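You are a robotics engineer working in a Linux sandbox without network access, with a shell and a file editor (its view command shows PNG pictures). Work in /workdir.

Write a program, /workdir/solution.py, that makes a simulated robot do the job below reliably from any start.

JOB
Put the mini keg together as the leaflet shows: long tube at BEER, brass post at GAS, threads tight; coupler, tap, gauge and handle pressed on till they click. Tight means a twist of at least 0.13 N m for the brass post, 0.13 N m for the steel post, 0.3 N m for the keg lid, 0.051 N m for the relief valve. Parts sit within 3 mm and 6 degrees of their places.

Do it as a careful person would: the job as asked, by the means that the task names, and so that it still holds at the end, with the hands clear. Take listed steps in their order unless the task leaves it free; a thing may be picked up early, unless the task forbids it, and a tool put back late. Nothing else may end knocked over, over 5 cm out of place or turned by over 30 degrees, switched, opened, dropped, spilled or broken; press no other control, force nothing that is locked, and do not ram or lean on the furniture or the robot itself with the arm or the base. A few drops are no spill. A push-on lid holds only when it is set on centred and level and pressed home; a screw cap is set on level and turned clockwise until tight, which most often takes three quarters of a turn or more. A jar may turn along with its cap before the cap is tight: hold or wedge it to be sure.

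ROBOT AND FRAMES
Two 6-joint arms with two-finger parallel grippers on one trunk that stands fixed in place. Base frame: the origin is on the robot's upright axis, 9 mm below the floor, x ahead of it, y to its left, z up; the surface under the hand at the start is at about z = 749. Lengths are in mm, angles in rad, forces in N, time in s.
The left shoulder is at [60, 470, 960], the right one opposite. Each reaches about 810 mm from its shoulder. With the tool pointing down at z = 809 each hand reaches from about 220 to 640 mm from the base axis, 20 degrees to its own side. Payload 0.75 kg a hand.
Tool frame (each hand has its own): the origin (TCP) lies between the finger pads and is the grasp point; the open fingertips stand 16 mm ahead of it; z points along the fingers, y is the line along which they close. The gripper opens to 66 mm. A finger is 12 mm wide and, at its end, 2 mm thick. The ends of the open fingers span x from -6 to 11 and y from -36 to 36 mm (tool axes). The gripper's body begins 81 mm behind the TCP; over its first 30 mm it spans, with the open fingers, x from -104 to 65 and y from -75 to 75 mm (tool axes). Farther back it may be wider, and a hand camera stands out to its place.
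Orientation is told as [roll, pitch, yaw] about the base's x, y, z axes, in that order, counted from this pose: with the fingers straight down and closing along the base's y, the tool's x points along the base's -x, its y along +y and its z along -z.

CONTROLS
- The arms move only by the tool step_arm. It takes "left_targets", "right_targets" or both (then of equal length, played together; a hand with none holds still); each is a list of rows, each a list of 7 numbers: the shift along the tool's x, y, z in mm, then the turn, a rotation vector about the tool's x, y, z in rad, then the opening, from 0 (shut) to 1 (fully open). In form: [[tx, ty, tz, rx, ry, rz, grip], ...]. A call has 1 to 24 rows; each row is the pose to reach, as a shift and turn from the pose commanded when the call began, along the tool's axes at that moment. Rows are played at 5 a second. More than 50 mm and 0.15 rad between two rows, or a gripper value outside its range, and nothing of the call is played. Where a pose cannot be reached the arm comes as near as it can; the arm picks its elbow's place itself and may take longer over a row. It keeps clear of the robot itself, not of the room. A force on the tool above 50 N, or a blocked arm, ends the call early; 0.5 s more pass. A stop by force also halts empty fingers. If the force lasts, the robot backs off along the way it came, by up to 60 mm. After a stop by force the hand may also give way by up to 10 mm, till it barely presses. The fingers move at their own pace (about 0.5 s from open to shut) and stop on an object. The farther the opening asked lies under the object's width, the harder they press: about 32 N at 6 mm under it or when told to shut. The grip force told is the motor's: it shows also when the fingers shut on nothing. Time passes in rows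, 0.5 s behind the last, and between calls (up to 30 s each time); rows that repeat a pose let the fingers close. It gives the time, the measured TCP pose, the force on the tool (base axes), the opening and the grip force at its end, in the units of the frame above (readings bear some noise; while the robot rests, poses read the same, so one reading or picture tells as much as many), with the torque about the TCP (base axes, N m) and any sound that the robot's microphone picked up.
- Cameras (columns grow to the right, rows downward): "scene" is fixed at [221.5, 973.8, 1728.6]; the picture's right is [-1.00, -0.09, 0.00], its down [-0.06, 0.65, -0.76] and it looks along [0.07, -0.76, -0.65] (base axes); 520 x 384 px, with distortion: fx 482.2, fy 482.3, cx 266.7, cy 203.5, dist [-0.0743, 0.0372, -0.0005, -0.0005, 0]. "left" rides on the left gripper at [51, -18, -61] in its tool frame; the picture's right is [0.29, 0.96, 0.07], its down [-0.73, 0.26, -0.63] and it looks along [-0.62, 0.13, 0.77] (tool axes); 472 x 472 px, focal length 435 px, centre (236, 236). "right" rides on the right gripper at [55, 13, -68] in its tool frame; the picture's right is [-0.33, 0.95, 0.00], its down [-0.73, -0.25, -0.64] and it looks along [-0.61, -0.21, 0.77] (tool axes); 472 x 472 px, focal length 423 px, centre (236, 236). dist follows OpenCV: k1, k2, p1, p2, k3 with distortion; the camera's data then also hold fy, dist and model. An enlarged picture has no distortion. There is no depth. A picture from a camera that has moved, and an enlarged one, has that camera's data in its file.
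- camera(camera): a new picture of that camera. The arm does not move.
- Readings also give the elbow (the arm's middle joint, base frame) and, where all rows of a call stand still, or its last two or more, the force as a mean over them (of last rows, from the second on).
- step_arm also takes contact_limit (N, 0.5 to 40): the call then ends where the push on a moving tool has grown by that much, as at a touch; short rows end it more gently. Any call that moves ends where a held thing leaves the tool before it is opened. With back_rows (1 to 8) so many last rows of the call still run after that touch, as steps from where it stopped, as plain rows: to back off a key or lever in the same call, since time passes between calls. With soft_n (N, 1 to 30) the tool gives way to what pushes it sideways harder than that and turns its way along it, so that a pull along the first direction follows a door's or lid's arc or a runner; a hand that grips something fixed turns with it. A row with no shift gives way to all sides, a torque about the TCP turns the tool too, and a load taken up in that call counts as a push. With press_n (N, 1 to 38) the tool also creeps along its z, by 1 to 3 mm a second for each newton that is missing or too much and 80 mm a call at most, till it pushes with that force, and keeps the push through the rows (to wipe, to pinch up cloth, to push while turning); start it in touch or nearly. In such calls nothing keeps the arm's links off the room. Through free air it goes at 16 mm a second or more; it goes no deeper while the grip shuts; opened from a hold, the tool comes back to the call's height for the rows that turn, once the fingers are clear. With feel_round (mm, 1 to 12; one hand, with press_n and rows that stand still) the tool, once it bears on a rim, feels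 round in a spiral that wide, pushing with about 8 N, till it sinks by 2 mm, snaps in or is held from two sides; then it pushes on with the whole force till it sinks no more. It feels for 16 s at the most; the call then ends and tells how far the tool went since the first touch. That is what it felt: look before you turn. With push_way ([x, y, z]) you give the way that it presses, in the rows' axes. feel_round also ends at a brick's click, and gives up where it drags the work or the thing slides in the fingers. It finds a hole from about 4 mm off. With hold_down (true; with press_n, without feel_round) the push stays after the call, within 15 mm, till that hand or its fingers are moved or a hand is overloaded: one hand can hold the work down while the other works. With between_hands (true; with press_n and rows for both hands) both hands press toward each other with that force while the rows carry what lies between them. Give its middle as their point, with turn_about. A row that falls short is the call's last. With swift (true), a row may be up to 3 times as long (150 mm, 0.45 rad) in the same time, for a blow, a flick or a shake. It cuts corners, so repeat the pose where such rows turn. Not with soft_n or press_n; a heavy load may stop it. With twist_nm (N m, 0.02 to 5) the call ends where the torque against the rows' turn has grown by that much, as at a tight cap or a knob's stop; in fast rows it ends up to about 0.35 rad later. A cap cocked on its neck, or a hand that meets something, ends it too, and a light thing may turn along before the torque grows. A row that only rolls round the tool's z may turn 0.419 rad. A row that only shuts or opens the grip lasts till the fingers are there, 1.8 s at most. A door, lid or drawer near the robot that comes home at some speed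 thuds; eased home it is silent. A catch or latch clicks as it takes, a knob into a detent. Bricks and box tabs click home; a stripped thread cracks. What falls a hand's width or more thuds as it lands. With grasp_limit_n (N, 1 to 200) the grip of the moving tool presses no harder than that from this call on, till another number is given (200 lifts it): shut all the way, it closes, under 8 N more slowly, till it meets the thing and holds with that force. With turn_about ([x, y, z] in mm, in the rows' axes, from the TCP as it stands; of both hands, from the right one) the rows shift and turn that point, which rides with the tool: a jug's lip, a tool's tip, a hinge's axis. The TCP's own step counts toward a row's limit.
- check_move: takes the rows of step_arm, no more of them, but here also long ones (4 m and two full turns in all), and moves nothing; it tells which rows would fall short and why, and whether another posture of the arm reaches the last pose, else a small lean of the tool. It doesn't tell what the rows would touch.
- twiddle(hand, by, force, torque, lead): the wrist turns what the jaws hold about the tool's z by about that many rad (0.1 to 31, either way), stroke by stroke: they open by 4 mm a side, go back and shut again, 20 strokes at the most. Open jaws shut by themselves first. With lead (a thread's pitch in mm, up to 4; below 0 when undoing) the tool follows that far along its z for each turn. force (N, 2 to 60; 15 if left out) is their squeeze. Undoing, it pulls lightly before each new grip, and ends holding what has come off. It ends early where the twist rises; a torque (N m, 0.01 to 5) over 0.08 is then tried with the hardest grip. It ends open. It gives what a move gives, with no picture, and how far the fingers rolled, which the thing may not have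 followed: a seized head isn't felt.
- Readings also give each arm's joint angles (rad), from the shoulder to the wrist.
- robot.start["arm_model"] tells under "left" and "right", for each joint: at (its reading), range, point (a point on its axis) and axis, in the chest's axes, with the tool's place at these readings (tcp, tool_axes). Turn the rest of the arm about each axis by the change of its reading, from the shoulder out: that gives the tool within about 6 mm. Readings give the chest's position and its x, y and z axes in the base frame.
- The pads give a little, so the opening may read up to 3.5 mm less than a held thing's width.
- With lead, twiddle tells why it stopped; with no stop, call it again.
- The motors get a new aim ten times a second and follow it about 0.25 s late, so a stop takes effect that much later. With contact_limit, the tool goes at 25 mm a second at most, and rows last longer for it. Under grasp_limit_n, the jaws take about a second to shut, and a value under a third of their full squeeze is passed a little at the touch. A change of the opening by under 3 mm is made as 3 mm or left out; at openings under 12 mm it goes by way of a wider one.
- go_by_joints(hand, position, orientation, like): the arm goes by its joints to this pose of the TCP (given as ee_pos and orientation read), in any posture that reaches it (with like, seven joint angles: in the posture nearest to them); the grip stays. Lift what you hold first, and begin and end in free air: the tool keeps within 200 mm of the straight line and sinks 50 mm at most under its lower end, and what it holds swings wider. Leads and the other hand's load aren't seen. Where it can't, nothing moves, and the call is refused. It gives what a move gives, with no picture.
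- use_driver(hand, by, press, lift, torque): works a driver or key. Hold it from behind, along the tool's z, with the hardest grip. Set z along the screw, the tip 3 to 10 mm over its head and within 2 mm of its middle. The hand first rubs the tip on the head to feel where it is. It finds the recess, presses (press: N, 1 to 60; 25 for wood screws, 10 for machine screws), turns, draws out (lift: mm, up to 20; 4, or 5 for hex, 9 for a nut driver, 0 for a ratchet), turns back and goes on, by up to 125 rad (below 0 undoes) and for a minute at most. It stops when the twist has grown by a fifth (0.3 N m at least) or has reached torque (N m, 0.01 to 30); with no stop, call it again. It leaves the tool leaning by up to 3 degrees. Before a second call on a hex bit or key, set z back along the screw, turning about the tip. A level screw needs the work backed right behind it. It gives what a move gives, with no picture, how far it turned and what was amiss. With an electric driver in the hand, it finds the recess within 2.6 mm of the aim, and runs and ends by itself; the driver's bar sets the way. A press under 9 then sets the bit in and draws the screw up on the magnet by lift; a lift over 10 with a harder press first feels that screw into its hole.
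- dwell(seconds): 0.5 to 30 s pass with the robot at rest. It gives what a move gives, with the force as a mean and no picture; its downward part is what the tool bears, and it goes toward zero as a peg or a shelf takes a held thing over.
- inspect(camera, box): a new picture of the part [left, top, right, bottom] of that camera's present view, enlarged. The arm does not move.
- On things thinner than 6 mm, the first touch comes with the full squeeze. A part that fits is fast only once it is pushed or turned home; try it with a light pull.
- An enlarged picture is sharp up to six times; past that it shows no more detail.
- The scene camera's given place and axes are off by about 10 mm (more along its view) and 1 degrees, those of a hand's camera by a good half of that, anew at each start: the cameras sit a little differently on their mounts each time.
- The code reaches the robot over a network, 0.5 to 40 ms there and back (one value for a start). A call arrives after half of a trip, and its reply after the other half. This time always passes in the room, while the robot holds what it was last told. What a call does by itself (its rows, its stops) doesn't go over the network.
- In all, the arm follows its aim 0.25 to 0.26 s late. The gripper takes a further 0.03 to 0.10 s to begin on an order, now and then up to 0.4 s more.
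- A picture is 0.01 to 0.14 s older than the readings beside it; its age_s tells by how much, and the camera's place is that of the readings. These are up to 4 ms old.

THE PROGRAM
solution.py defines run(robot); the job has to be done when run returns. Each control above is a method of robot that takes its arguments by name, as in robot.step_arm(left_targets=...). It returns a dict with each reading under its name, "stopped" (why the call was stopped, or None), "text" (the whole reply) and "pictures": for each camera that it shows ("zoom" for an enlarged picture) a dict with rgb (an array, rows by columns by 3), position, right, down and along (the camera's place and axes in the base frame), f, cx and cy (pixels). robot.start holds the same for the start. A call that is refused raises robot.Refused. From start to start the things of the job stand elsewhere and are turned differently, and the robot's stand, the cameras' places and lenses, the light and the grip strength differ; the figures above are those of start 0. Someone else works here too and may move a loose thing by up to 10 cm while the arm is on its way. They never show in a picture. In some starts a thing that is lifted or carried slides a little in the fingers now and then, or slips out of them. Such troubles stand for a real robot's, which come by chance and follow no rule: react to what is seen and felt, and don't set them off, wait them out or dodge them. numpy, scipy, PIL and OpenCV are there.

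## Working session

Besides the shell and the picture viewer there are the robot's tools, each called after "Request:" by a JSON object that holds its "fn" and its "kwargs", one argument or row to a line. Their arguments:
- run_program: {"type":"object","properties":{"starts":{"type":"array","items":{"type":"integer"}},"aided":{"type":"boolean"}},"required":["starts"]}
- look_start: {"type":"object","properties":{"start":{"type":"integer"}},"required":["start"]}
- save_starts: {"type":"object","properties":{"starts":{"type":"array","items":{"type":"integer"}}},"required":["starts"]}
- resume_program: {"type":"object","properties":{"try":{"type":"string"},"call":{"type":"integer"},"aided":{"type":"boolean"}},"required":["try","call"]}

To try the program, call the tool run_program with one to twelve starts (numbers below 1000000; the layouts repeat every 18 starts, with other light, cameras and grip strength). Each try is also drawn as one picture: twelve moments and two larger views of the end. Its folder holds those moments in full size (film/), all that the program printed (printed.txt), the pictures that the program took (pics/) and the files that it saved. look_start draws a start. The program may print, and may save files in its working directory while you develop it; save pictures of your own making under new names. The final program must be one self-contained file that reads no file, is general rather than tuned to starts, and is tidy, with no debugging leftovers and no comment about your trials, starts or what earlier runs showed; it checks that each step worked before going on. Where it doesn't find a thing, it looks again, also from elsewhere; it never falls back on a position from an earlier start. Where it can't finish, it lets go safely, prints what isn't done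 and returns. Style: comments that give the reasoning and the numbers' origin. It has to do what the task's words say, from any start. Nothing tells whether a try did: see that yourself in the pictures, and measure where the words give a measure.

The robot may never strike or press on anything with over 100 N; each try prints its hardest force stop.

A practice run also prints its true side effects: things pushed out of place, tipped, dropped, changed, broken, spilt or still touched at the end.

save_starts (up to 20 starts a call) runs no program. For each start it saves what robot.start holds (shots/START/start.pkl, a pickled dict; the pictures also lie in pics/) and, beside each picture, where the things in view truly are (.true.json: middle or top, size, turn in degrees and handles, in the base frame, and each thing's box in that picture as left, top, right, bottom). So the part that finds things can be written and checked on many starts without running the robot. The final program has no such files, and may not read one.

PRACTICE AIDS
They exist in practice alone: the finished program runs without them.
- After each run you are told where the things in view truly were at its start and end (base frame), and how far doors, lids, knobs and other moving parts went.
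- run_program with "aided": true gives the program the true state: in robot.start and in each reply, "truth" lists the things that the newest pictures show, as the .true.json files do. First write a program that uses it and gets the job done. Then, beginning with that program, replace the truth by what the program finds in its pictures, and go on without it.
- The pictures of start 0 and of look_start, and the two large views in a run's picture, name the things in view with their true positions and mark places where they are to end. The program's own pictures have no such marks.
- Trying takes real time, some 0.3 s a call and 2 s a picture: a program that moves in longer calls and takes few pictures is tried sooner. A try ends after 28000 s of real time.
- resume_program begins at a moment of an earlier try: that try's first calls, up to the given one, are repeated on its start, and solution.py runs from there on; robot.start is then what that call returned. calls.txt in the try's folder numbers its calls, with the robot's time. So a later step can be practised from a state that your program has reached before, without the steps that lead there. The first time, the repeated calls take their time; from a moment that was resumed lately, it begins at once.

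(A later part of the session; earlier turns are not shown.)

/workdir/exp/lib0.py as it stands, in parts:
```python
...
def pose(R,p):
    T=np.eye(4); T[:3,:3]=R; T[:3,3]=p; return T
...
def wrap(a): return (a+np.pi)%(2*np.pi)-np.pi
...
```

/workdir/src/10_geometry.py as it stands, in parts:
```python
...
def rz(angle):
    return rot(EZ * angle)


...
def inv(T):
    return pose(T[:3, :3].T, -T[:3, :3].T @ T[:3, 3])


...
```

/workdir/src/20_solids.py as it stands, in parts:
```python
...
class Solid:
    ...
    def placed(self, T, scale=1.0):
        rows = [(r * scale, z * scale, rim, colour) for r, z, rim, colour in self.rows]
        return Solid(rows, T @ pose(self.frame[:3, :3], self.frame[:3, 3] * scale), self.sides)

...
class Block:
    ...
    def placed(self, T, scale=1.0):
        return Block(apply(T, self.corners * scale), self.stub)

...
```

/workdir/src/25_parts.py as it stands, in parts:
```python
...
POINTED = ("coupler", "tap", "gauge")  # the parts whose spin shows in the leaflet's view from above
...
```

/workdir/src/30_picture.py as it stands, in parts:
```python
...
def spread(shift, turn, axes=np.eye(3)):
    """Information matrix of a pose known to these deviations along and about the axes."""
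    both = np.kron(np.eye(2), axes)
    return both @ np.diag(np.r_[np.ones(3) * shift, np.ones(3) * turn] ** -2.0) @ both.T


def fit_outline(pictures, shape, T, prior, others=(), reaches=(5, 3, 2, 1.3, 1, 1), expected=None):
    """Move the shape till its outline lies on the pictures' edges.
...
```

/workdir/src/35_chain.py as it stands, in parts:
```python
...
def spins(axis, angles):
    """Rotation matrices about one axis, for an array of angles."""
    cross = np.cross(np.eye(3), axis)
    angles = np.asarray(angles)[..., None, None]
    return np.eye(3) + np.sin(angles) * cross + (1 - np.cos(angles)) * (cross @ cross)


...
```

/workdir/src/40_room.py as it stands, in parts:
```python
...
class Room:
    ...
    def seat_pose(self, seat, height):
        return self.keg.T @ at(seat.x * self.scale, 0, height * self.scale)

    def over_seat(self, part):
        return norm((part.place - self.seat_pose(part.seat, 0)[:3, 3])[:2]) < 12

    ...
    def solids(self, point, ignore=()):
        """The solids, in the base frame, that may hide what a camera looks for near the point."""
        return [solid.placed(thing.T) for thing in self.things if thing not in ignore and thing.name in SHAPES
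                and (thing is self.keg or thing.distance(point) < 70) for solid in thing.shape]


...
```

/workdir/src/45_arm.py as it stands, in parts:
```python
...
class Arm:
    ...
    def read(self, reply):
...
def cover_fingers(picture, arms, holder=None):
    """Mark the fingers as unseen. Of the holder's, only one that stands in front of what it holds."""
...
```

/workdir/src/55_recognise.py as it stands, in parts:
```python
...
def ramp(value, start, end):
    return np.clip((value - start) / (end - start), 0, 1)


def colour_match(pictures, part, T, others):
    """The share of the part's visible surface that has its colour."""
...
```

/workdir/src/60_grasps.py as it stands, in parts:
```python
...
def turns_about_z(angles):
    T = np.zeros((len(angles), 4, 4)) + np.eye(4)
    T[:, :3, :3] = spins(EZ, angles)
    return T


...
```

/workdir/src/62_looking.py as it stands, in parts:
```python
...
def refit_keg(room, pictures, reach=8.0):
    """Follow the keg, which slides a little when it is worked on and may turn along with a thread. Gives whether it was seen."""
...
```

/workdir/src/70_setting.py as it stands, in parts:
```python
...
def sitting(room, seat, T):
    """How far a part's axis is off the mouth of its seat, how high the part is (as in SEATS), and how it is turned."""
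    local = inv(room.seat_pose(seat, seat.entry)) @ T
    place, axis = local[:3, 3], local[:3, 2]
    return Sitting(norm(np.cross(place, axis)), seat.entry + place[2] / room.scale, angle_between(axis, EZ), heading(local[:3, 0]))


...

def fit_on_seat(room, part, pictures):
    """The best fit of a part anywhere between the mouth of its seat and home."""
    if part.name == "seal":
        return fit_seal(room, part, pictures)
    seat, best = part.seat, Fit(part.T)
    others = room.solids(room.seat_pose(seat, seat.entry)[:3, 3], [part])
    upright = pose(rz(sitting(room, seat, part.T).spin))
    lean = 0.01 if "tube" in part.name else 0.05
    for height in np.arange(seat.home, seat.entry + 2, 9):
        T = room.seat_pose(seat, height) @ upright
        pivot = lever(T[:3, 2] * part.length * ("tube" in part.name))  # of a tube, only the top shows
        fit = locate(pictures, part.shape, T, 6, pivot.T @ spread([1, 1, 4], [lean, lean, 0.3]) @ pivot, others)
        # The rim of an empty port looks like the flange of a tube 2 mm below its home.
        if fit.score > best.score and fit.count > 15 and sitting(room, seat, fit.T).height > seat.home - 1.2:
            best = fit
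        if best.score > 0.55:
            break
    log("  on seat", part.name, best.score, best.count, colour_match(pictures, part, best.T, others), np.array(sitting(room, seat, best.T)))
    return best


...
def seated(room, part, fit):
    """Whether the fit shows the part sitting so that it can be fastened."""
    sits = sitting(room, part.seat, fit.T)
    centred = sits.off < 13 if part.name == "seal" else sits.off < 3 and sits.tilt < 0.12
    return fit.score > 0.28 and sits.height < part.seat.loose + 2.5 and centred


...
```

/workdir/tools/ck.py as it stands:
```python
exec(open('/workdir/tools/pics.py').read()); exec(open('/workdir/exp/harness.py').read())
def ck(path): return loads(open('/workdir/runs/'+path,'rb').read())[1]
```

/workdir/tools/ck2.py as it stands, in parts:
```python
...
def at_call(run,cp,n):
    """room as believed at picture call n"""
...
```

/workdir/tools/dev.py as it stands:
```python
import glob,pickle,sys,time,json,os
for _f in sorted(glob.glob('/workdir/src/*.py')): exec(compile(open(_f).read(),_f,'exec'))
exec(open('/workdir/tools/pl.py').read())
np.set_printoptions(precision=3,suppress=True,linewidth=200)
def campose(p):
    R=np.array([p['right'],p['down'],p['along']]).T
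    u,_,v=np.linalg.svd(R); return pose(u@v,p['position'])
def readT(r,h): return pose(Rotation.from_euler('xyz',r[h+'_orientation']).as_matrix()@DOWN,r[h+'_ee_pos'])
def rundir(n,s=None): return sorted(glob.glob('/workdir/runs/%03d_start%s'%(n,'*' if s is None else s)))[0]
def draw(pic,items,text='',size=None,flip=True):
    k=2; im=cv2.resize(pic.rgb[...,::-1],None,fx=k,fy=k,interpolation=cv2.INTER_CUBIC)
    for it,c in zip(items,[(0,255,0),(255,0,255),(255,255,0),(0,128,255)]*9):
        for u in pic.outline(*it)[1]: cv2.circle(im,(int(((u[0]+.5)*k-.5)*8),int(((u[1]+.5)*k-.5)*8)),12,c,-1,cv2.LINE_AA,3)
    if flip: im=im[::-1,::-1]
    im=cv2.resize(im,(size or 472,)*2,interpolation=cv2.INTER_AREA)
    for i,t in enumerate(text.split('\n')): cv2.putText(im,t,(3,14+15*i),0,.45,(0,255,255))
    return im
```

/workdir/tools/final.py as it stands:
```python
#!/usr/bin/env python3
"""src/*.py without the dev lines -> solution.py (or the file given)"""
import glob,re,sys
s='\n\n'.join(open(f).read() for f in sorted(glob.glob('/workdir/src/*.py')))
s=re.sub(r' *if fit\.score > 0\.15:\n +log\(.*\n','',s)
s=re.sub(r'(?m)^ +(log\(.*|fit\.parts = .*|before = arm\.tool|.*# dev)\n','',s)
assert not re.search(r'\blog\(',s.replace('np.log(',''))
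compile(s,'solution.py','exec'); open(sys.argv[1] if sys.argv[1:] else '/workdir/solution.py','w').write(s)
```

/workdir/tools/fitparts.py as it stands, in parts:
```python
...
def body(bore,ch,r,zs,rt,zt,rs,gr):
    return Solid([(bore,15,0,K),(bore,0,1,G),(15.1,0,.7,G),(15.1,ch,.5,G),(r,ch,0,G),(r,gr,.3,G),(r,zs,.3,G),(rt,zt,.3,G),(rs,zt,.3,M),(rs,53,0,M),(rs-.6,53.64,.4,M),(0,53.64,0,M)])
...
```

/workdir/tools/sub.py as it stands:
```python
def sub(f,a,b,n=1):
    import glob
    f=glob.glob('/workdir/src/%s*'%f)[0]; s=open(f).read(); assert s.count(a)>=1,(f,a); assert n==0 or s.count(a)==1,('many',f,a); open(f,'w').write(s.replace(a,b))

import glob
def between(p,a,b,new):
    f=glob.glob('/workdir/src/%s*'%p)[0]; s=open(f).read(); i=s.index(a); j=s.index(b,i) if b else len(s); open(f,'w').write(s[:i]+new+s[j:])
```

View /tmp/m.png

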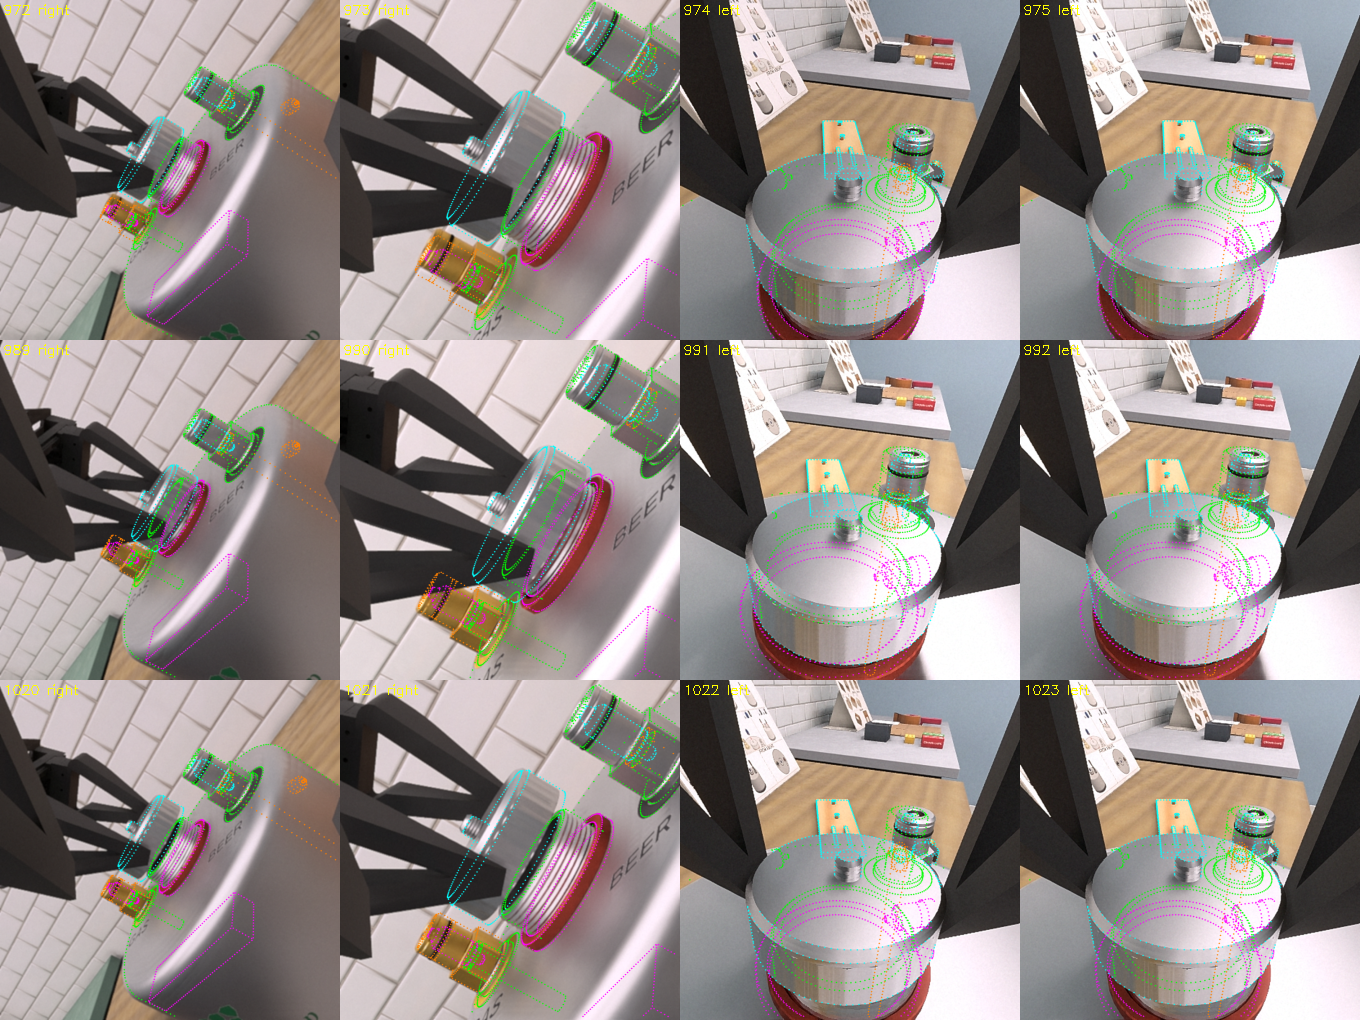

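```bash
cd /workdir && cat > /tmp/s3.py <<'E'
import glob,re,os,collections,numpy as np,sys
S=collections.defaultdict(list); T=collections.Counter()
for d in sorted(sum([glob.glob('runs/%s_*'%r) for r in sys.argv[1:]],[])):
    if not os.path.exists(d+'/log.txt'): continue
    part=None;n=0
    for l in open(d+'/log.txt').read().split('\n')+['#0 0 plan end left']:
        m=re.search(r'\d plan (.*?) (left|right)',l)
        if m:
            if n: S[part].append(n)
            part=m[1];n=0
        if '  sits ' in l: n+=1
        m=re.search('TROUBLE (.*)',l)
        if m: T[m[1].strip()[:70]]+=1
for k in S: print(k,sorted(collections.Counter(S[k]).items()))
for k,v in T.most_common(): print(v,k)
E
python3 /tmp/s3.py 052 061 066; cat tools/pics.py | head -50; cat src/30* | sed -n '60,189p'; sed -n '/^def colour_match/,/^def /p' src/55*
```

```text
long tube [(3, 26), (4, 5), (5, 4), (6, 1)]
short tube [(3, 34), (5, 1), (7, 1)]
poppet [(3, 56), (4, 13), (5, 2), (6, 1)]
brass post [(3, 26), (4, 8), (5, 1), (6, 1)]
steel post [(3, 29), (4, 5), (7, 2)]
seal [(2, 6), (3, 24), (4, 3), (5, 1), (6, 2)]
lid [(3, 24), (4, 8), (5, 3), (14, 2)]
valve [(3, 32), (4, 2), (6, 1)]
coupler [(3, 30), (4, 4), (5, 1)]
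tap [(3, 22), (4, 10), (5, 2), (6, 1)]
gauge [(3, 26), (4, 4), (5, 1), (6, 1), (7, 3), (14, 1)]
handle [(3, 24), (4, 7), (5, 1), (6, 2), (7, 1), (14, 1)]
5 the keg is not found
5 the left arm was stopped: stopped in row 6 (left hand): the held thing
2 the brass post is no longer where it was
2 the lid does not go on
2 the left arm has no free way
2 the right arm was stopped: stopped in row 6 (right hand): the held thi
2 the valve is no longer where it was
2 the left arm was refused a move: it found no way there; nothing moved
1 the gauge does not go on
1 the right arm was stopped: stopped in row 11 (right hand): the held th
1 the left arm was stopped: stopped in row 8 (left hand): the held thing
1 the seal does not sit on its seat
1 the brass post does not sit on its seat
1 the keg is no longer where it was
1 the right arm was stopped: stopped in row 4 (right hand): the force on
1 the handle does not go on
1 the right arm was stopped: stopped in row 1 (right hand): the held thi
1 the poppet is not seen on its tube
1 the steel post is no longer where it was
1 no grasp brings the lid to its place
#!/usr/bin/env python3
"""pics.py RUN[:start] cols size calls... [-o] -> /tmp/m.png ; pictures by CALL number (a-b ranges); -o overlays the model as believed at the time"""
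exec(open('/workdir/tools/dev.py').read())
def load_run(spec):
    d=rundir(*map(int,str(spec).split(':'))); calls,looks=pickle.load(open(d+'/calls.pkl','rb'))
    files=sorted(glob.glob(d+'/pics/*_zoom.png'),key=lambda f:int(os.path.basename(f).split('_')[0]))
    ns=[c[0] for c in calls if c[1]=='inspect']; F=dict(zip(ns,files[-len(ns):] if ns else []))
    return d,{c[0]:c for c in calls},looks,F
def get_pic(looks,F,n):
    L=looks[n]; p=Picture(dict(rgb=cv2.imread(F[n])[...,::-1].copy(),f=L['f'],cx=L['centre'][0]+.5,cy=L['centre'][1]+.5),L['camera'])
    for finger in fingers(L['width']): p.cover(apply(L['tool'],np.vstack([finger[:4],finger[:4]+1.4*(finger[4:]-finger[:4])])))
    return p
if __name__=='__main__' and 'pics.py' in sys.argv[0]:
    d,C,looks,F=load_run(sys.argv[1]); ims=[]
    for a in sys.argv[4:]:
        if a=='-o': continue
        r=list(map(int,a.split('-')))
        for n in sorted(F):
            if r[0]<=n<=r[-1] and n in looks:
                L=looks[n]; p=get_pic(looks,F,n); it=[(placed(SHAPES[k],np.eye(4),L['scale']),T) for k,T,h in L['things'] if k in SHAPES] if '-o' in sys.argv else []
                ims.append(draw(p,it,'%d %s'%(n,L['side']),int(sys.argv[3])))
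    grid(ims,int(sys.argv[2])); print(len(ims))
        rows = rows[unhidden(lifted, eye, shape) & unhidden(apply(T, lifted), self.eye, others)]
        points = apply(T, rows[:, :3])
        pixels = self.project(points)
        along = (self.project(apply(T, rows[:, :3] + 0.05 * rows[:, 3:6])) - pixels) / 0.05
        shortened = np.minimum(norm(along) * norm(points - self.eye) / self.f, 1)  # edges seen end-on count less
        return points, pixels, unit(along)[:, ::-1] * [1, -1], rows[:, 9] * shortened

    def nearest_edges(self, pixels, normals, reach):
        """For each pixel, the offset along its normal to the likeliest edge, and that edge's clarity."""
        half = int(2.5 * reach) + 2
        steps = np.arange(-half, half + 1)
        grid = (pixels[:, None] + steps[:, None] * normals[:, None]).astype(np.float32)
        gx, gy = (cv2.remap(slope, grid, None, cv2.INTER_LINEAR) for slope in self.slopes)
        nx, ny = normals[:, 0, None, None], normals[:, 1, None, None]
        across, along = norm(gx * nx + gy * ny), norm(gx * ny - gy * nx)
        left, mid, right = across[:, :-2], across[:, 1:-1], across[:, 2:]
        strength = np.maximum(mid - 1.5 * along[:, 1:-1], 0) * (mid >= left) * (mid > right) * self.shows(grid[:, 1:-1])
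        clarity = strength ** 2 / (strength ** 2 + 2.0 ** 2)  # grain gives slopes of about 1 level a pixel
        best = np.argmax(clarity * strength ** 0.3 * np.exp(-0.5 * (steps[1:-1] / reach) ** 2), 1)
        pick = np.arange(len(pixels)), best
        bend = np.minimum(left[pick] - 2 * mid[pick] + right[pick], -1e-6)
        return steps[1:-1][best] + np.clip(0.5 * (left[pick] - right[pick]) / bend, -0.5, 0.5), clarity[pick]

    def edge_maps(self, cell):
        """Edge clarity for eight directions on a grid of that many pixels; unseen places are indifferent."""
        if cell not in self.cache:
            gx, gy = self.slopes
            xx, xy, yy = ((a * b).sum(2) for a, b in ((gx, gx), (gx, gy), (gy, gy)))
            maps = []
            for angle in np.arange(8) * np.pi / 8:
                c, s = float(np.cos(angle)), float(np.sin(angle))
                across = np.maximum(c * c * xx + 2 * c * s * xy + s * s * yy, 0)
                strength = np.maximum(np.sqrt(across) - 2 * np.sqrt(np.abs(xx + yy - across)), 0)
                clarity = cv2.dilate(strength ** 2 / (strength ** 2 + 3.0 ** 2), np.ones((cell | 1, cell | 1), np.uint8))
                clarity[self.free == 0] = UNSEEN
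                maps.append(self.coarse(clarity, cell))
            self.cache[cell] = np.array([np.pad(layer, FARTHEST_SLIDE + 1, constant_values=UNSEEN) for layer in maps])
        return self.cache[cell]

    def coarse(self, image, cell):
        columns, rows = self.size // cell
        return cv2.resize(image[:rows * cell, :columns * cell], (columns, rows), interpolation=cv2.INTER_AREA)

    def pull(self, points, normals):
        """How fast each point's pixel moves along its normal when the point moves."""
        local = apply(inv(self.camera), points)
        rate = np.c_[normals, -(normals * local[:, :2]).sum(1) / local[:, 2]] * (self.f / local[:, 2:])
        return rate @ self.camera[:3, :3].T


class Fit:
    """A fitted pose, the share of its outline that lies on edges, and what the pictures tell of it."""

    def __init__(self, T, score=0.0, count=0, information=np.zeros((6, 6))):
        self.T, self.score, self.count, self.information = T, score, count, information


def spread(shift, turn, axes=np.eye(3)):
    """Information matrix of a pose known to these deviations along and about the axes."""
    both = np.kron(np.eye(2), axes)
    return both @ np.diag(np.r_[np.ones(3) * shift, np.ones(3) * turn] ** -2.0) @ both.T


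def fit_outline(pictures, shape, T, prior, others=(), reaches=(5, 3, 2, 1.3, 1, 1), expected=None):
    """Move the shape till its outline lies on the pictures' edges.

    The search narrows over the rounds (reaches, in pixels). The prior holds the
    pose near the expected one in the directions that the pictures leave open.
    """
    expected = T if expected is None else expected
    result = Fit(T)
    for reach in reaches:
        rates, offsets, weights, total = [], [], [], 0.0
        for picture in pictures:
            points, pixels, normals, weight = picture.outline(shape(picture) if callable(shape) else shape, T, others)
            if len(points):
                offset, clarity = picture.nearest_edges(pixels, normals, reach)
                pull = picture.pull(points, normals)
                rates.append(np.c_[pull, np.cross(points - T[:3, 3], pull)])
                offsets.append(offset)
                weights.append(weight * clarity)
                total += weight.sum()
        if total < 5:
            return Fit(T)
        rates, offsets, weights = np.vstack(rates), np.concatenate(offsets), np.concatenate(weights)
        step, away = np.zeros(6), difference(T, expected)
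        for width in (1.5 * reach, 0.8 * reach, 0.5 * reach):
            w = weights / (1 + ((offsets - rates @ step) / width) ** 2) ** 2
            information = rates.T @ (rates * w[:, None]) / reach ** 2
            step = np.linalg.solve(information + prior, rates.T @ (w * offsets) / reach ** 2 - prior @ away)
        T = nudged(T, step)
        score = weights @ np.exp(-0.5 * (offsets - rates @ step) ** 2) / total
        result = Fit(T, score, total, information)
    return result


def slide_scores(picture, shape, T, reach, others, cell):
    """How well the outline lies on edges when it is slid over the picture, by up to reach cells each way."""
    _, pixels, normals, weights = picture.outline(shape, T, others, gap_px=1.6 * cell)
    if weights.sum() < 4:
        return np.full((2 * reach + 1,) * 2, UNSEEN, np.float32)
    layers = np.round(np.arctan2(normals[:, 1], normals[:, 0]) * 8 / np.pi).astype(int) % 8
    windows = np.lib.stride_tricks.sliding_window_view(picture.edge_maps(cell), (2 * reach + 1,) * 2, axis=(1, 2))
    columns, rows = ((pixels + 0.5) // cell).astype(int).T + FARTHEST_SLIDE + 1 - reach
    return np.tensordot((weights / weights.sum()).astype(np.float32), windows[layers, rows, columns], 1)


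def slide(picture, shape, T, reach_mm, others=(), cell=3, keep=1):
    """Slide the outline over the picture. Gives the best scores with their shifts in pixels."""
    reach = int(min(reach_mm / picture.mm_per_pixel(T[:3, 3]) / cell + 1, FARTHEST_SLIDE))
    scores = slide_scores(picture, shape, T, reach, others, cell)
    rows, columns = np.nonzero(scores == cv2.dilate(scores, np.ones((5, 5), np.uint8)))
    order = np.argsort(1e-5 * np.hypot(rows - reach, columns - reach) - scores[rows, columns])[:keep]
    return [(scores[rows[i], columns[i]], cell * np.array([columns[i] - reach, rows[i] - reach])) for i in order]


def refine(pictures, shape, start, prior, others, expected=None):
    """The better of a narrow search, which keeps to the nearest edges, and a wide one."""
    return max((fit_outline(pictures, shape, start, prior, others, wide + (4, 3, 2, 1.3, 1, 1), expected)
                for wide in ((), (12, 9, 6))), key=lambda fit: fit.score)


def locate(pictures, shape, T, reach_mm, prior, others=()):
    """Fit a shape that may lie up to reach_mm from T. The first picture is the one that is searched."""
    first, best = pictures[0], Fit(T)
    cell = int(np.clip(reach_mm / first.mm_per_pixel(T[:3, 3]) / 10, 3, 6))
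    for _, shift in slide(first, shape(first) if callable(shape) else shape, T, reach_mm, others, cell, keep=2):
        start = shifted(T, first.camera[:3, :2] @ shift * first.mm_per_pixel(T[:3, 3]))
        best = max(best, refine(pictures, shape, start, prior, others, T), key=lambda fit: fit.score)
    return best
def colour_match(pictures, part, T, others):
    """The share of the part's visible surface that has its colour."""
    pick = slice(None, None, len(part.skin) // 300 + 1)
    points, normals, names = part.skin[pick] + 0.2 * part.normals[pick], part.normals[pick], part.colours[pick]
    matches, weights = [0.8], [0.3]  # the benefit of the doubt, for a standing steel tube that only mirrors the table
    for picture in pictures:
        eye, pixels = apply(inv(T), picture.eye), picture.project(apply(T, points))
        logs = sample(picture.logs, pixels)
        red, yellow = hue(logs).T
        facing = (unit(eye - points) * normals).sum(1)
        # A surface that mirrors the ceiling is lighter than one that mirrors the table, and only there is steel plain.
        mirrored = (2 * facing[:, None] * normals - unit(eye - points)) @ T[2, :3]
        light = logs[:, 1] - np.median(picture.logs[::8, ::8, 1]) - 0.45 * mirrored
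        plain = ramp(np.hypot(red, yellow) + 0.1 * mirrored, 0.42, 0.24)
        likeness = {"red": ramp(red, 0.4, 0.65), "blue": ramp(-red - yellow, 0.3, 0.55), "wood": ramp(red, 0.22, 0.34),
                    "brass": ramp(yellow, 0.2, 0.48) * ramp(red, 0.7, 0.5), "steel": plain, "white": plain * ramp(light, -0.3, 0),
                    "grey": plain * ramp(light, -0.6, 0), "black": plain * ramp(light, 0.1, -0.5)}
        telling = (facing > 0.3) & (names != "hole") & ((names != "steel") | (mirrored > 0.1)) & picture.shows(pixels)
        telling[telling] = unhidden(points[telling], eye, part.shape) & unhidden(apply(T, points[telling]), picture.eye, others)
        for name in set(names[telling]):
            matches.append(likeness[name][telling & (names == name)].mean())
            weights.append(np.sum(telling & (names == name)) ** 0.5)  # so a small patch of another colour still counts
    return np.average(matches, weights=weights)


def resting_places(room, part, foot, reach):
```

```bash
cd /workdir && nproc && cat > /tmp/t1.py <<'E'
exec(open('/workdir/tools/ck2.py').read())
import re,multiprocessing as mp
log=lambda *a:None
def views(run,n):
    room,P=at_call(run,'p8',n); w1,n1,w2,n2=P(n-3,n-2,n-1,n)
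    return room,[(w1,n1),(w2,n2)]
def job(a):
    run,n,name=a
    room,pairs=views(run,n); part=next(p for p in room.parts if p.name==name); room.at_work=part; keg=room.keg
    room.fitted=[p for p in room.parts if p in room.things and room.over_seat(p)]
    for pair in pairs:
        for p in pair: cover_fingers(p,room.arms)
    wide,near=zip(*pairs); refit_keg(room,wide)
    for pair in pairs:
        own=fit_outline(pair,keg.shape,keg.T,spread(0.5,0.002),room.solids(keg.place,[keg]),(5,3,2,1.3,1))
        for p in pair if own.score>0.5 else (): p.camera=keg.T@inv(own.T)@p.camera
    f0=fit_on_seat(room,part,near); s0=sitting(room,part.seat,f0.T).spin; out=[]; t=time.time()
    others=room.solids(part.place,[part])
    for k in range(12):
        part.T=f0.T@pose(rz(k*np.pi/6+0.22)); f=fit_on_seat(room,part,near)
        out.append((f.score,colour_match(near,part,f.T,others),wrap(sitting(room,part.seat,f.T).spin-s0),seated(room,part,f),fit_outline(near,part.shape[1:],f.T,spread(0.3,0.002),others+[part.shape[0].placed(f.T)],(2,1.3,1)).score))
    return a,f0.score,np.array(out,float),time.time()-t
J=[]
for d in sorted(glob.glob('/workdir/runs/066_*')):
    for l in open(d+'/log.txt'):
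        m=re.match(r'#(\d+) \d+ +on seat (gauge|tap|coupler) (\S+)',l)
        if m and float(m[3])>.28: J.append((os.path.basename(d),int(m[1]),m[2]))
if __name__=='__main__':
  R=mp.Pool(8).map(job,J,1); pickle.dump(R,open('/tmp/spin.pkl','wb'))
  for a,s,o,t in R:
    ok=np.abs(o[:,2])<.06; g=o[ok][o[ok,0].argmax()] if ok.any() else np.zeros(5); b=o[~ok][o[~ok,0].argmax()]
    print(a[0][9:],a[1],a[2],'%.2f'%s,'n_ok',ok.sum(),'right',g[[0,1,4]].round(2),'wrong',b[[0,1,4,2]].round(2),'seated wrong',int(o[~ok,3].sum()),'%.0fs'%t)
E
OMP_NUM_THREADS=1 OPENBLAS_NUM_THREADS=1 timeout 550 python3 /tmp/t1.py | sort -k3,3 -s
```

```text
2
```

```bash
cd /workdir; pgrep -af t1.py; python3 - <<'E'
s=open('/tmp/t1.py').read()
s=s[:s.index("if __name__=='__main__':\n  R=")]+'''cv2.setNumThreads(1)
R=[]
for a in J[int(sys.argv[1])::2]:
    R.append(job(a)); a,s,o,t=R[-1]; pickle.dump(R,open('/tmp/spin%s.pkl'%sys.argv[1],'wb'))
    ok=np.abs(o[:,2])<.06; g=o[ok][o[ok,0].argmax()] if ok.any() else np.zeros(5); b=o[~ok][o[~ok,0].argmax()]
    print(a[0][9:],a[1],a[2],'%.2f'%s,'n_ok',ok.sum(),'right',g[[0,1,4]].round(2),'wrong',b[[0,1,4,2]].round(2),'sw',int(o[~ok,3].sum()),'%.0fs'%t,flush=True)
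'''
open('/tmp/t1.py','w').write(s)
E
export OMP_NUM_THREADS=1 OPENBLAS_NUM_THREADS=1; (timeout 500 python3 /tmp/t1.py 0 > /tmp/a0.txt 2>&1 & timeout 500 python3 /tmp/t1.py 1 > /tmp/a1.txt 2>&1; wait); cat /tmp/a0.txt /tmp/a1.txt | sort -k3,3 -s | tr -s ' ' | cut -c1-140
```

```text
112 1298 coupler 0.55 n_ok 1 right [0.55 0.9 0.39] wrong [ 0.52 0.89 0.03 -3.02] sw 11 13s
112 1356 coupler 0.55 n_ok 0 right [0. 0. 0.] wrong [0.52 0.91 0.21 0.15] sw 12 14s
115 1286 coupler 0.58 n_ok 1 right [0.58 0.93 0.51] wrong [0.56 0.81 0.2 0.61] sw 11 11s
116 1291 coupler 0.58 n_ok 0 right [0. 0. 0.] wrong [ 0.57 0.93 0.14 -0.26] sw 12 11s
117 1296 coupler 0.63 n_ok 0 right [0. 0. 0.] wrong [0.6 0.94 0.28 0.15] sw 12 8s
117 1348 coupler 0.60 n_ok 0 right [0. 0. 0.] wrong [ 0.58 0.96 0.09 -0.31] sw 12 11s
118 1154 coupler 0.62 n_ok 1 right [0.58 0.72 0.5 ] wrong [ 0.58 0.72 0.32 -1.97] sw 11 12s
118 1206 coupler 0.60 n_ok 2 right [0.6 0.77 0.64] wrong [0.55 0.68 0.2 2.3 ] sw 10 13s
119 1297 coupler 0.64 n_ok 0 right [0. 0. 0.] wrong [ 0.6 0.8 0.04 -1.88] sw 12 5s
119 1351 coupler 0.61 n_ok 1 right [0.61 0.92 0.54] wrong [ 0.58 0.85 0.08 -2.57] sw 11 10s
120 1208 coupler 0.60 n_ok 2 right [0.6 0.92 0.43] wrong [ 0.56 0.95 0.02 -1.92] sw 10 11s
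120 1259 coupler 0.54 n_ok 1 right [0.54 0.92 0.61] wrong [0.52 0.93 0.17 0.19] sw 11 14s
121 1522 coupler 0.60 n_ok 1 right [0.6 0.81 0.58] wrong [0.56 0.75 0.21 2.8 ] sw 11 10s
122 1247 coupler 0.55 n_ok 2 right [0.55 0.72 0.52] wrong [ 0.51 0.71 0.09 -0.95] sw 10 12s
123 1204 coupler 0.61 n_ok 1 right [0.61 0.79 0.45] wrong [ 0.57 0.79 0.15 -0.32] sw 11 9s
112 1332 coupler 0.52 n_ok 0 right [0. 0. 0.] wrong [0.48 0.84 0.21 0.16] sw 12 14s
115 1256 coupler 0.63 n_ok 1 right [0.63 0.93 0.48] wrong [0.58 0.94 0.02 2.84] sw 11 6s
115 1309 coupler 0.62 n_ok 1 right [0.62 0.84 0.54] wrong [0.59 0.84 0.33 0.41] sw 11 8s
116 1261 coupler 0.58 n_ok 2 right [0.58 0.91 0.38] wrong [ 0.56 0.94 0.11 -2.08] sw 10 10s
116 1313 coupler 0.58 n_ok 0 right [0. 0. 0.] wrong [ 0.57 0.91 0.22 -0.22] sw 12 12s
117 1326 coupler 0.57 n_ok 1 right [0.57 0.93 0.39] wrong [ 0.57 0.91 0.17 -1.61] sw 11 12s
117 1367 coupler 0.59 n_ok 1 right [0.59 0.72 0.59] wrong [0.55 0.69 0.1 2.92] sw 11 14s
118 1185 coupler 0.57 n_ok 1 right [0.57 0.87 0.59] wrong [ 0.51 0.77 0.05 -2.18] sw 11 13s
119 1327 coupler 0.59 n_ok 0 right [0. 0. 0.] wrong [ 0.53 0.92 0.15 -0.43] sw 12 13s
120 1239 coupler 0.56 n_ok 2 right [0.56 0.95 0.57] wrong [ 0.52 0.92 0.06 -0.92] sw 10 12s
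121 1490 coupler 0.57 n_ok 0 right [0. 0. 0.] wrong [ 0.55 0.74 0.32 -1.82] sw 12 13s
121 1544 coupler 0.58 n_ok 0 right [0. 0. 0.] wrong [ 0.55 0.84 0.2 -1.58] sw 12 12s
122 1221 coupler 0.58 n_ok 0 right [0. 0. 0.] wrong [ 0.55 0.82 0.01 -1.93] sw 12 11s
122 1268 coupler 0.59 n_ok 2 right [0.59 0.71 0.77] wrong [0.56 0.73 0.37 1.3 ] sw 10 10s
123 1173 coupler 0.65 n_ok 0 right [0. 0. 0.] wrong [0.63 0.98 0.07 2.94] sw 12 5s
123 1229 coupler 0.61 n_ok 1 right [0.61 0.7 0.45] wrong [0.6 0.67 0.07 2.96] sw 11 7s
112 1555 gauge 0.51 n_ok 1 right [0.51 0.89 0.46] wrong [0.48 0.56 0.49 3.09] sw 6 7s
112 1599 gauge 0.59 n_ok 2 right [0.59 0.94 0.58] wrong [0.49 0.66 0.47 3.14] sw 2 7s
115 1437 gauge 0.62 n_ok 2 right [0.63 0.92 0.66] wrong [0.56 0.57 0.53 3.14] sw 5 6s
115 1482 gauge 0.57 n_ok 2 right [0.57 0.93 0.58] wrong [ 0.56 0.64 0.53 -3.14] sw 4 6s
116 1512 gauge 0.56 n_ok 2 right [0.56 0.92 0.57] wrong [0.5 0.65 0.45 3.12] sw 7 7s
117 1553 gauge 0.56 n_ok 1 right [0.56 0.83 0.55] wrong [ 0.56 0.66 0.58 -3.13] sw 8 7s
118 1363 gauge 0.55 n_ok 2 right [0.55 0.86 0.55] wrong [0.51 0.61 0.46 3.13] sw 5 7s
119 1505 gauge 0.60 n_ok 1 right [0.6 0.88 0.59] wrong [0.6 0.69 0.63 3.13] sw 9 6s
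120 1409 gauge 0.55 n_ok 2 right [0.55 0.86 0.52] wrong [0.44 0.59 0.44 3.11] sw 2 7s
120 1452 gauge 0.60 n_ok 2 right [0.6 0.92 0.59] wrong [0.53 0.61 0.5 3.13] sw 3 7s
121 1671 gauge 0.58 n_ok 2 right [0.58 0.87 0.59] wrong [0.52 0.62 0.46 3.1 ] sw 4 6s
121 1722 gauge 0.55 n_ok 3 right [0.55 0.92 0.53] wrong [0.53 0.65 0.49 3.14] sw 5 6s
122 1440 gauge 0.48 n_ok 2 right [0.49 0.93 0.49] wrong [0.48 0.66 0.45 3.12] sw 2 8s
112 1583 gauge 0.59 n_ok 2 right [0.59 0.94 0.61] wrong [ 0.51 0.6 0.51 -3.14] sw 4 7s
115 1460 gauge 0.51 n_ok 2 right [0.52 0.92 0.48] wrong [ 0.47 0.55 0.47 -3.11] sw 6 7s
116 1488 gauge 0.56 n_ok 2 right [0.56 0.88 0.54] wrong [ 0.43 0.67 0.37 -3.13] sw 2 6s
116 1531 gauge 0.57 n_ok 2 right [0.57 0.92 0.55] wrong [0.52 0.65 0.49 3.13] sw 4 6s
117 1522 gauge 0.52 n_ok 2 right [0.52 0.91 0.48] wrong [ 0.5 0.51 0.48 -3.14] sw 5 8s
117 1573 gauge 0.56 n_ok 2 right [0.56 0.91 0.56] wrong [ 0.55 0.6 0.52 -3.14] sw 7 7s
118 1331 gauge 0.55 n_ok 2 right [0.55 0.87 0.58] wrong [0.51 0.6 0.44 3.13] sw 3 8s
118 1385 gauge 0.55 n_ok 1 right [0.55 0.86 0.53] wrong [0.5 0.6 0.46 3.13] sw 5 8s
119 1476 gauge 0.54 n_ok 2 right [0.54 0.92 0.56] wrong [0.48 0.5 0.47 3.12] sw 6 6s
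119 1526 gauge 0.60 n_ok 1 right [0.6 0.88 0.57] wrong [0.61 0.69 0.64 3.14] sw 8 6s
120 1432 gauge 0.59 n_ok 2 right [0.59 0.89 0.59] wrong [0.53 0.59 0.49 3.13] sw 5 6s
121 1699 gauge 0.52 n_ok 2 right [0.52 0.88 0.53] wrong [ 0.56 0.65 0.6 -3.14] sw 5 7s
122 1417 gauge 0.59 n_ok 2 right [0.59 0.95 0.62] wrong [ 0.46 0.71 0.41 -3.14] sw 2 8s
112 1482 tap 0.57 n_ok 0 right [0. 0. 0.] wrong [0.45 0.78 0.01 1.36] sw 12 15s
115 1359 tap 0.59 n_ok 0 right [0. 0. 0.] wrong [ 0.46 0.9 0.04 -1.88] sw 12 15s
116 1365 tap 0.52 n_ok 1 right [0.52 0.92 0.47] wrong [0.45 0.87 0.07 0.53] sw 11 16s
116 1412 tap 0.58 n_ok 2 right [0.58 0.93 0.58] wrong [ 0.48 0.79 0.1 -0.57] sw 10 14s
117 1426 tap 0.49 n_ok 1 right [0.49 0.88 0.49] wrong [0.43 0.88 0.09 0.64] sw 11 16s
117 1469 tap 0.56 n_ok 0 right [0. 0. 0.] wrong [ 0.43 0.94 0.03 -2.95] sw 12 16s
118 1278 tap 0.55 n_ok 0 right [0. 0. 0.] wrong [0.43 0.94 0.11 2.81] sw 12 16s
119 1431 tap 0.50 n_ok 1 right [0.5 0.95 0.48] wrong [0.42 0.92 0.01 0.75] sw 11 13s
120 1340 tap 0.54 n_ok 1 right [0.54 0.98 0.53] wrong [ 0.46 0.96 0.23 -0.19] sw 11 14s
121 1599 tap 0.49 n_ok 2 right [0.49 0.86 0.48] wrong [0.43 0.87 0.01 0.85] sw 10 14s
122 1320 tap 0.58 n_ok 0 right [0. 0. 0.] wrong [ 0.49 0.87 0.16 -1.31] sw 12 14s
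122 1365 tap 0.52 n_ok 1 right [0.52 0.99 0.47] wrong [0.46 0.98 0.04 0.63] sw 11 16s
112 1456 tap 0.51 n_ok 1 right [0.51 0.96 0.39] wrong [ 0.48 0.95 0.24 -0.08] sw 11 15s
112 1500 tap 0.56 n_ok 2 right [0.56 0.91 0.48] wrong [ 0.51 0.91 0.16 -0.53] sw 10 13s
115 1380 tap 0.47 n_ok 0 right [0. 0. 0.] wrong [0.46 0.96 0.09 0.28] sw 12 13s
116 1392 tap 0.55 n_ok 1 right [0.54 0.98 0.49] wrong [0.46 0.73 0.05 1.22] sw 11 14s
117 1448 tap 0.54 n_ok 0 right [0. 0. 0.] wrong [0.46 0.78 0.01 1.29] sw 12 16s
118 1256 tap 0.50 n_ok 1 right [0.5 0.94 0.51] wrong [0.44 0.94 0.11 0.6 ] sw 11 16s
119 1402 tap 0.50 n_ok 0 right [0. 0. 0.] wrong [0.43 0.98 0.18 0.22] sw 12 15s
120 1310 tap 0.54 n_ok 1 right [0.54 0.94 0.55] wrong [ 0.46 0.88 0.12 -0.26] sw 11 15s
120 1363 tap 0.54 n_ok 1 right [0.54 0.96 0.52] wrong [ 0.48 0.93 0.14 -0.32] sw 11 15s
121 1622 tap 0.52 n_ok 1 right [0.52 0.99 0.61] wrong [ 0.39 0.9 0.06 -3.09] sw 11 15s
122 1345 tap 0.49 n_ok 1 right [0.49 0.93 0.48] wrong [0.4 0.91 0.01 2.35] sw 11 14s
123 1302 tap 0.58 n_ok 2 right [0.58 0.97 0.58] wrong [0.46 0.9 0.02 2.26] sw 10 15s
```

```bash
cd /workdir && grep -c "def fit_spin" src/70*; python3 - <<'E'
exec(open('tools/sub.py').read())
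sub('70','''def fit_on_seat(room, part, pictures):''','''def fit_spin(part, pictures, found, upright, others):
    """A round body fits at any spin, so the barb, spout or dial has to fit by itself as well. Else try all spins."""
    def pointer(fit):
        own = fit_outline(pictures, part.shape[1:], fit.T, spread(0.3, 0.002), [*others, part.shape[0].placed(fit.T)], (2, 1.3, 1))
        return own.score * ramp(own.count, 0, 20)  # a few edges may match by chance

    if pointer(found) > 0.35:  # at the right spin it scores 0.38 or more
        return found
    fits = [fit_outline(pictures, part.shape, upright @ turn, spread(1, [0.03, 0.03, 0.3]), others, (12, 8, 5, 3, 2, 1.3, 1))
            for turn in turns_about_z(np.arange(36) * np.pi / 18)]
    log("  spins tried", part.name, pointer(found), max(map(pointer, fits)))
    # Only their colours tell the dial's face from its back.
    return max(found, *fits, key=lambda fit: pointer(fit) * colour_match(pictures, part, fit.T, others) ** 2)


def fit_on_seat(room, part, pictures):''')
sub('70','''            break
    log("  on seat", part.name, best.score, best.count, colour_match(pictures, part, best.T, others), np.array(sitting(room, seat, best.T)))''','''            break
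    if part.name in POINTED:
        best = fit_spin(part, pictures, best, room.seat_pose(seat, seat.home + 0.5), others)
    log("  on seat", part.name, best.score, best.count, colour_match(pictures, part, best.T, others), np.array(sitting(room, seat, best.T)))''')
s=open('/tmp/t1.py').read()
s=s[:s.index("    for k in range(12):")]+'''    rng=np.random.default_rng(n)
    for k in range(1):
        part.T=f0.T@pose(rz(rng.uniform(.3,2.7)*rng.choice([-1,1]))); f=fit_on_seat(room,part,near)
        out+=[f.score,wrap(sitting(room,part.seat,f.T).spin-s0),seated(room,part,f)]
    if name=='coupler' and n%2:
        part.T=f0.T; g=room.parts[11]; g.T=room.seat_pose(g.seat,g.seat.loose); out+=[fit_on_seat(room,g,near).score]
    return a,(f0.score,s0),np.array(out,float),time.time()-t
J=[]
for d in sorted(glob.glob('/workdir/runs/066_*')):
    for l in open(d+'/log.txt'):
        m=re.match(r'#(\\d+) \\d+ +on seat (gauge|tap|coupler) (\\S+).*\\[(.*)\\]',l)
        if m: J.append(((os.path.basename(d),int(m[1]),m[2]),float(m[3]),float(m[4].split()[3])))
cv2.setNumThreads(1)
for a,s1,sp in J[int(sys.argv[1])::2]:
    a,s,o,t=job(a); print(a[0][9:],a[1],a[2],'was %.2f now %.2f dspin %.3f'%(s1,s[0],wrap(s[1]-sp)),*o.round(3),'%.0fs'%t,flush=True)
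'''
open('/tmp/t2.py','w').write(s)
E
export OMP_NUM_THREADS=1 OPENBLAS_NUM_THREADS=1; (timeout 520 python3 /tmp/t2.py 0 > /tmp/a0.txt 2>&1 & timeout 520 python3 /tmp/t2.py 1 > /tmp/a1.txt 2>&1; wait); cat /tmp/a0.txt /tmp/a1.txt | wc -l; head -4 /tmp/a0.txt; echo odd:; cat /tmp/a0.txt /tmp/a1.txt | awk '$9>0.02||$9<-0.02||$11>0.03||$11<-0.03||$12<1||(NF==14&&$13>0.2)'; echo empty:; cat /tmp/a0.txt /tmp/a1.txt | awk 'NF==14{printf "%s ",$13}'
```

```text
0
104
112 1298 coupler was 0.55 now 0.55 dspin 0.000 0.547 -0.0 1.0 6s
112 1356 coupler was 0.55 now 0.55 dspin 0.000 0.545 -0.0 1.0 6s
112 1482 tap was 0.57 now 0.57 dspin 0.000 0.574 0.0 1.0 6s
112 1555 gauge was 0.51 now 0.51 dspin -0.000 0.513 0.0 1.0 5s
odd:
119 1297 coupler was 0.64 now 0.64 dspin -0.000 0.637 -0.0 1.0 0.213 10s
121 1335 coupler was 0.09 now 0.09 dspin 0.000 0.071 1.155 0.0 0.103 11s
115 1460 gauge was 0.51 now 0.51 dspin -0.000 0.519 0.04 1.0 5s
121 1329 coupler was 0.08 now 0.08 dspin -0.000 0.101 0.452 0.0 0.061 11s
empty:
0.068 0.213 0.074 0.1 0.103 0.141 0.077 0.12 0.079 0.069 0.085 0.133 0.13 0.103 0.147 0.112 0.061 0.09 0.081 0.14 0.092 0.106 
```

```bash
cd /workdir && python3 - <<'E'
exec(open('tools/sub.py').read())
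sub('70','''        best = fit_spin(part, pictures, best, room.seat_pose(seat, seat.home + 0.5), others)
''','''        height = sitting(room, seat, best.T).height if best.score > 0.28 else seat.home
        best = fit_spin(part, pictures, best, room.seat_pose(seat, height), others)
''')
E
export OMP_NUM_THREADS=1 OPENBLAS_NUM_THREADS=1; (timeout 540 python3 /tmp/t2.py 0 > /tmp/a0.txt 2>&1 & timeout 540 python3 /tmp/t2.py 1 > /tmp/a1.txt 2>&1; wait); cat /tmp/a0.txt /tmp/a1.txt | wc -l; echo odd:; cat /tmp/a0.txt /tmp/a1.txt | awk '$9>0.02||$9<-0.02||$11>0.03||$11<-0.03||$12<1||(NF==14&&$13>0.2)'; python3 tools/final.py; cp solution.py old/final_v3.py; diff old/final_v2.py solution.py; python3 -c "import ast;ast.parse(open('solution.py').read())"; awk 'length>130' solution.py | wc -l
```

```text
104
odd:
119 1297 coupler was 0.64 now 0.64 dspin -0.000 0.636 -0.0 1.0 0.209 10s
121 1335 coupler was 0.09 now 0.09 dspin 0.000 0.068 1.146 0.0 0.103 11s
122 1320 tap was 0.58 now 0.58 dspin 0.000 0.462 -0.034 1.0 7s
115 1460 gauge was 0.51 now 0.51 dspin -0.000 0.521 0.04 1.0 5s
121 1329 coupler was 0.08 now 0.08 dspin -0.000 0.101 0.452 0.0 0.065 10s
393a394
> # A pointed part is let go 1 mm short of its catch, as it can't be turned right once it has clicked.
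399,400c400,401
<          Seat("coupler", -PORT, 34, 17.1, 16.3), Seat("tap", PORT, 34, 17.1, 16.3),
<          Seat("gauge", -PORT, 70, 60, 59.4), Seat("handle", PORT, 70, 60, 59.4)]
---
>          Seat("coupler", -PORT, 34, 18.4, 16.3), Seat("tap", PORT, 34, 18.4, 16.3),
>          Seat("gauge", -PORT, 70, 61.7, 59.4), Seat("handle", PORT, 70, 60, 59.4)]
2194,2195c2195,2196
<         # The keg is heavier than the payload, so it stays on the table. A pull upward eases it along,
<         # and the wrist leans against its tipping.
---
>         # The keg is heavier than the payload, so it stays on the table. A pull upward eases it along, and the
>         # wrist leans against its tipping. A part is raised off its catch, or it might click half way round.
2197c2198
<         arm.haul(nudged(tool, heavy * np.r_[0, 0, rise + 8, -lean, 0]))
---
>         arm.haul(nudged(tool, np.r_[0, 0, rise + 8, -lean, 0]) if heavy else shifted(tool, 2.5 * EZ))
2202a2204,2205
>     if not heavy:
>         arm.haul(shifted(tool, EZ))
2235a2239,2252
> def fit_spin(part, pictures, found, upright, others):
>     """A round body fits at any spin, so the barb, spout or dial has to fit by itself as well. Else try all spins."""
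>     def pointer(fit):
>         own = fit_outline(pictures, part.shape[1:], fit.T, spread(0.3, 0.002), [*others, part.shape[0].placed(fit.T)], (2, 1.3, 1))
>         return own.score * ramp(own.count, 0, 20)  # a few edges may match by chance
> 
>     if pointer(found) > 0.35:  # at the right spin it scores 0.38 or more
>         return found
>     fits = [fit_outline(pictures, part.shape, upright @ turn, spread(1, [0.03, 0.03, 0.3]), others, (12, 8, 5, 3, 2, 1.3, 1))
>             for turn in turns_about_z(np.arange(36) * np.pi / 18)]
>     # Only their colours tell the dial's face from its back.
>     return max(found, *fits, key=lambda fit: pointer(fit) * colour_match(pictures, part, fit.T, others) ** 2)
> 
> 
2252a2270,2272
>     if part.name in POINTED:
>         height = sitting(room, seat, best.T).height if best.score > 0.28 else seat.home
>         best = fit_spin(part, pictures, best, room.seat_pose(seat, height), others)
2464c2484
<     """Turn a part on its seat till it points as in the leaflet. Gives how it sits."""
---
>     """Turn a part on its seat till it points as in the leaflet; the job allows 0.105 rad. Gives how it sits."""
2467c2487
<         if part.name not in POINTED or abs(sits.spin) < 0.04 + 0.015 * attempt:
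---
>         if part.name not in POINTED or abs(sits.spin) < (0.1 if part.fast else 0.04 + 0.015 * attempt):
2469,2471c2489,2492
<         pinches = [(T, width) for T, width, _, cost in list_grasps(part, room.scale) if cost < 0.2]
<         part.T = drag(room, part, pinches, room.seat_pose(part.seat, sits.height))
<     raise Trouble(f"the {part.name} does not turn")
---
>         if not part.fast:  # one that has clicked would take the keg round with it
>             pinches = [(T, width) for T, width, _, cost in list_grasps(part, room.scale) if cost < 0.2]
>             part.T = drag(room, part, pinches, room.seat_pose(part.seat, sits.height))
>     raise Trouble(f"the {part.name} does not point as it should")
6
```

```bash
cd /workdir && python3 - <<'E'
exec(open('tools/sub.py').read())
sub('70','''        own = fit_outline(pictures, part.shape[1:], fit.T, spread(0.3, 0.002), [*others, part.shape[0].placed(fit.T)], (2, 1.3, 1))
''','''        body, *rest = part.shape
        own = fit_outline(pictures, rest, fit.T, spread(0.3, 0.002), [*others, body.placed(fit.T)], (2, 1.3, 1))
''')
E
OMP_NUM_THREADS=1 timeout 40 python3 /tmp/t2.py 0 | head -4; python3 tools/final.py; cp solution.py old/final_v3.py; grep -nE "log\(|open\(|pickle|truth" solution.py | head; python3 -c "import solution; print(solution.run)"; wc -l solution.py
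```

```text
112 1298 coupler was 0.55 now 0.55 dspin 0.000 0.546 -0.0 1.0 5s
112 1356 coupler was 0.55 now 0.55 dspin 0.000 0.545 -0.0 1.0 6s
112 1482 tap was 0.57 now 0.57 dspin 0.000 0.573 0.0 1.0 6s
112 1555 gauge was 0.51 now 0.51 dspin -0.000 0.511 -0.001 1.0 5s
431:        self.logs = np.log(cv2.GaussianBlur(self.rgb.astype(np.float32), (0, 0), 1.2) + 8)
<function run at 0x7fa93f48b880>
2756 solution.py
Traceback (most recent call last):
  File "/tmp/t2.py", line 33, in <module>
    a,s,o,t=job(a); print(a[0][9:],a[1],a[2],'was %.2f now %.2f dspin %.3f'%(s1,s[0],wrap(s[1]-sp)),*o.round(3),'%.0fs'%t,flush=True)
                    ~~~~~^^^^^^^^^^^^^^^^^^^^^^^^^^^^^^^^^^^^^^^^^^^^^^^^^^^^^^^^^^^^^^^^^^^^^^^^^^^^^^^^^^^^^^^^^^^^^^^^^^^^^^^^^^^^
BrokenPipeError: [Errno 32] Broken pipe
Exception ignored on flushing sys.stdout:
BrokenPipeError: [Errno 32] Broken pipe
```

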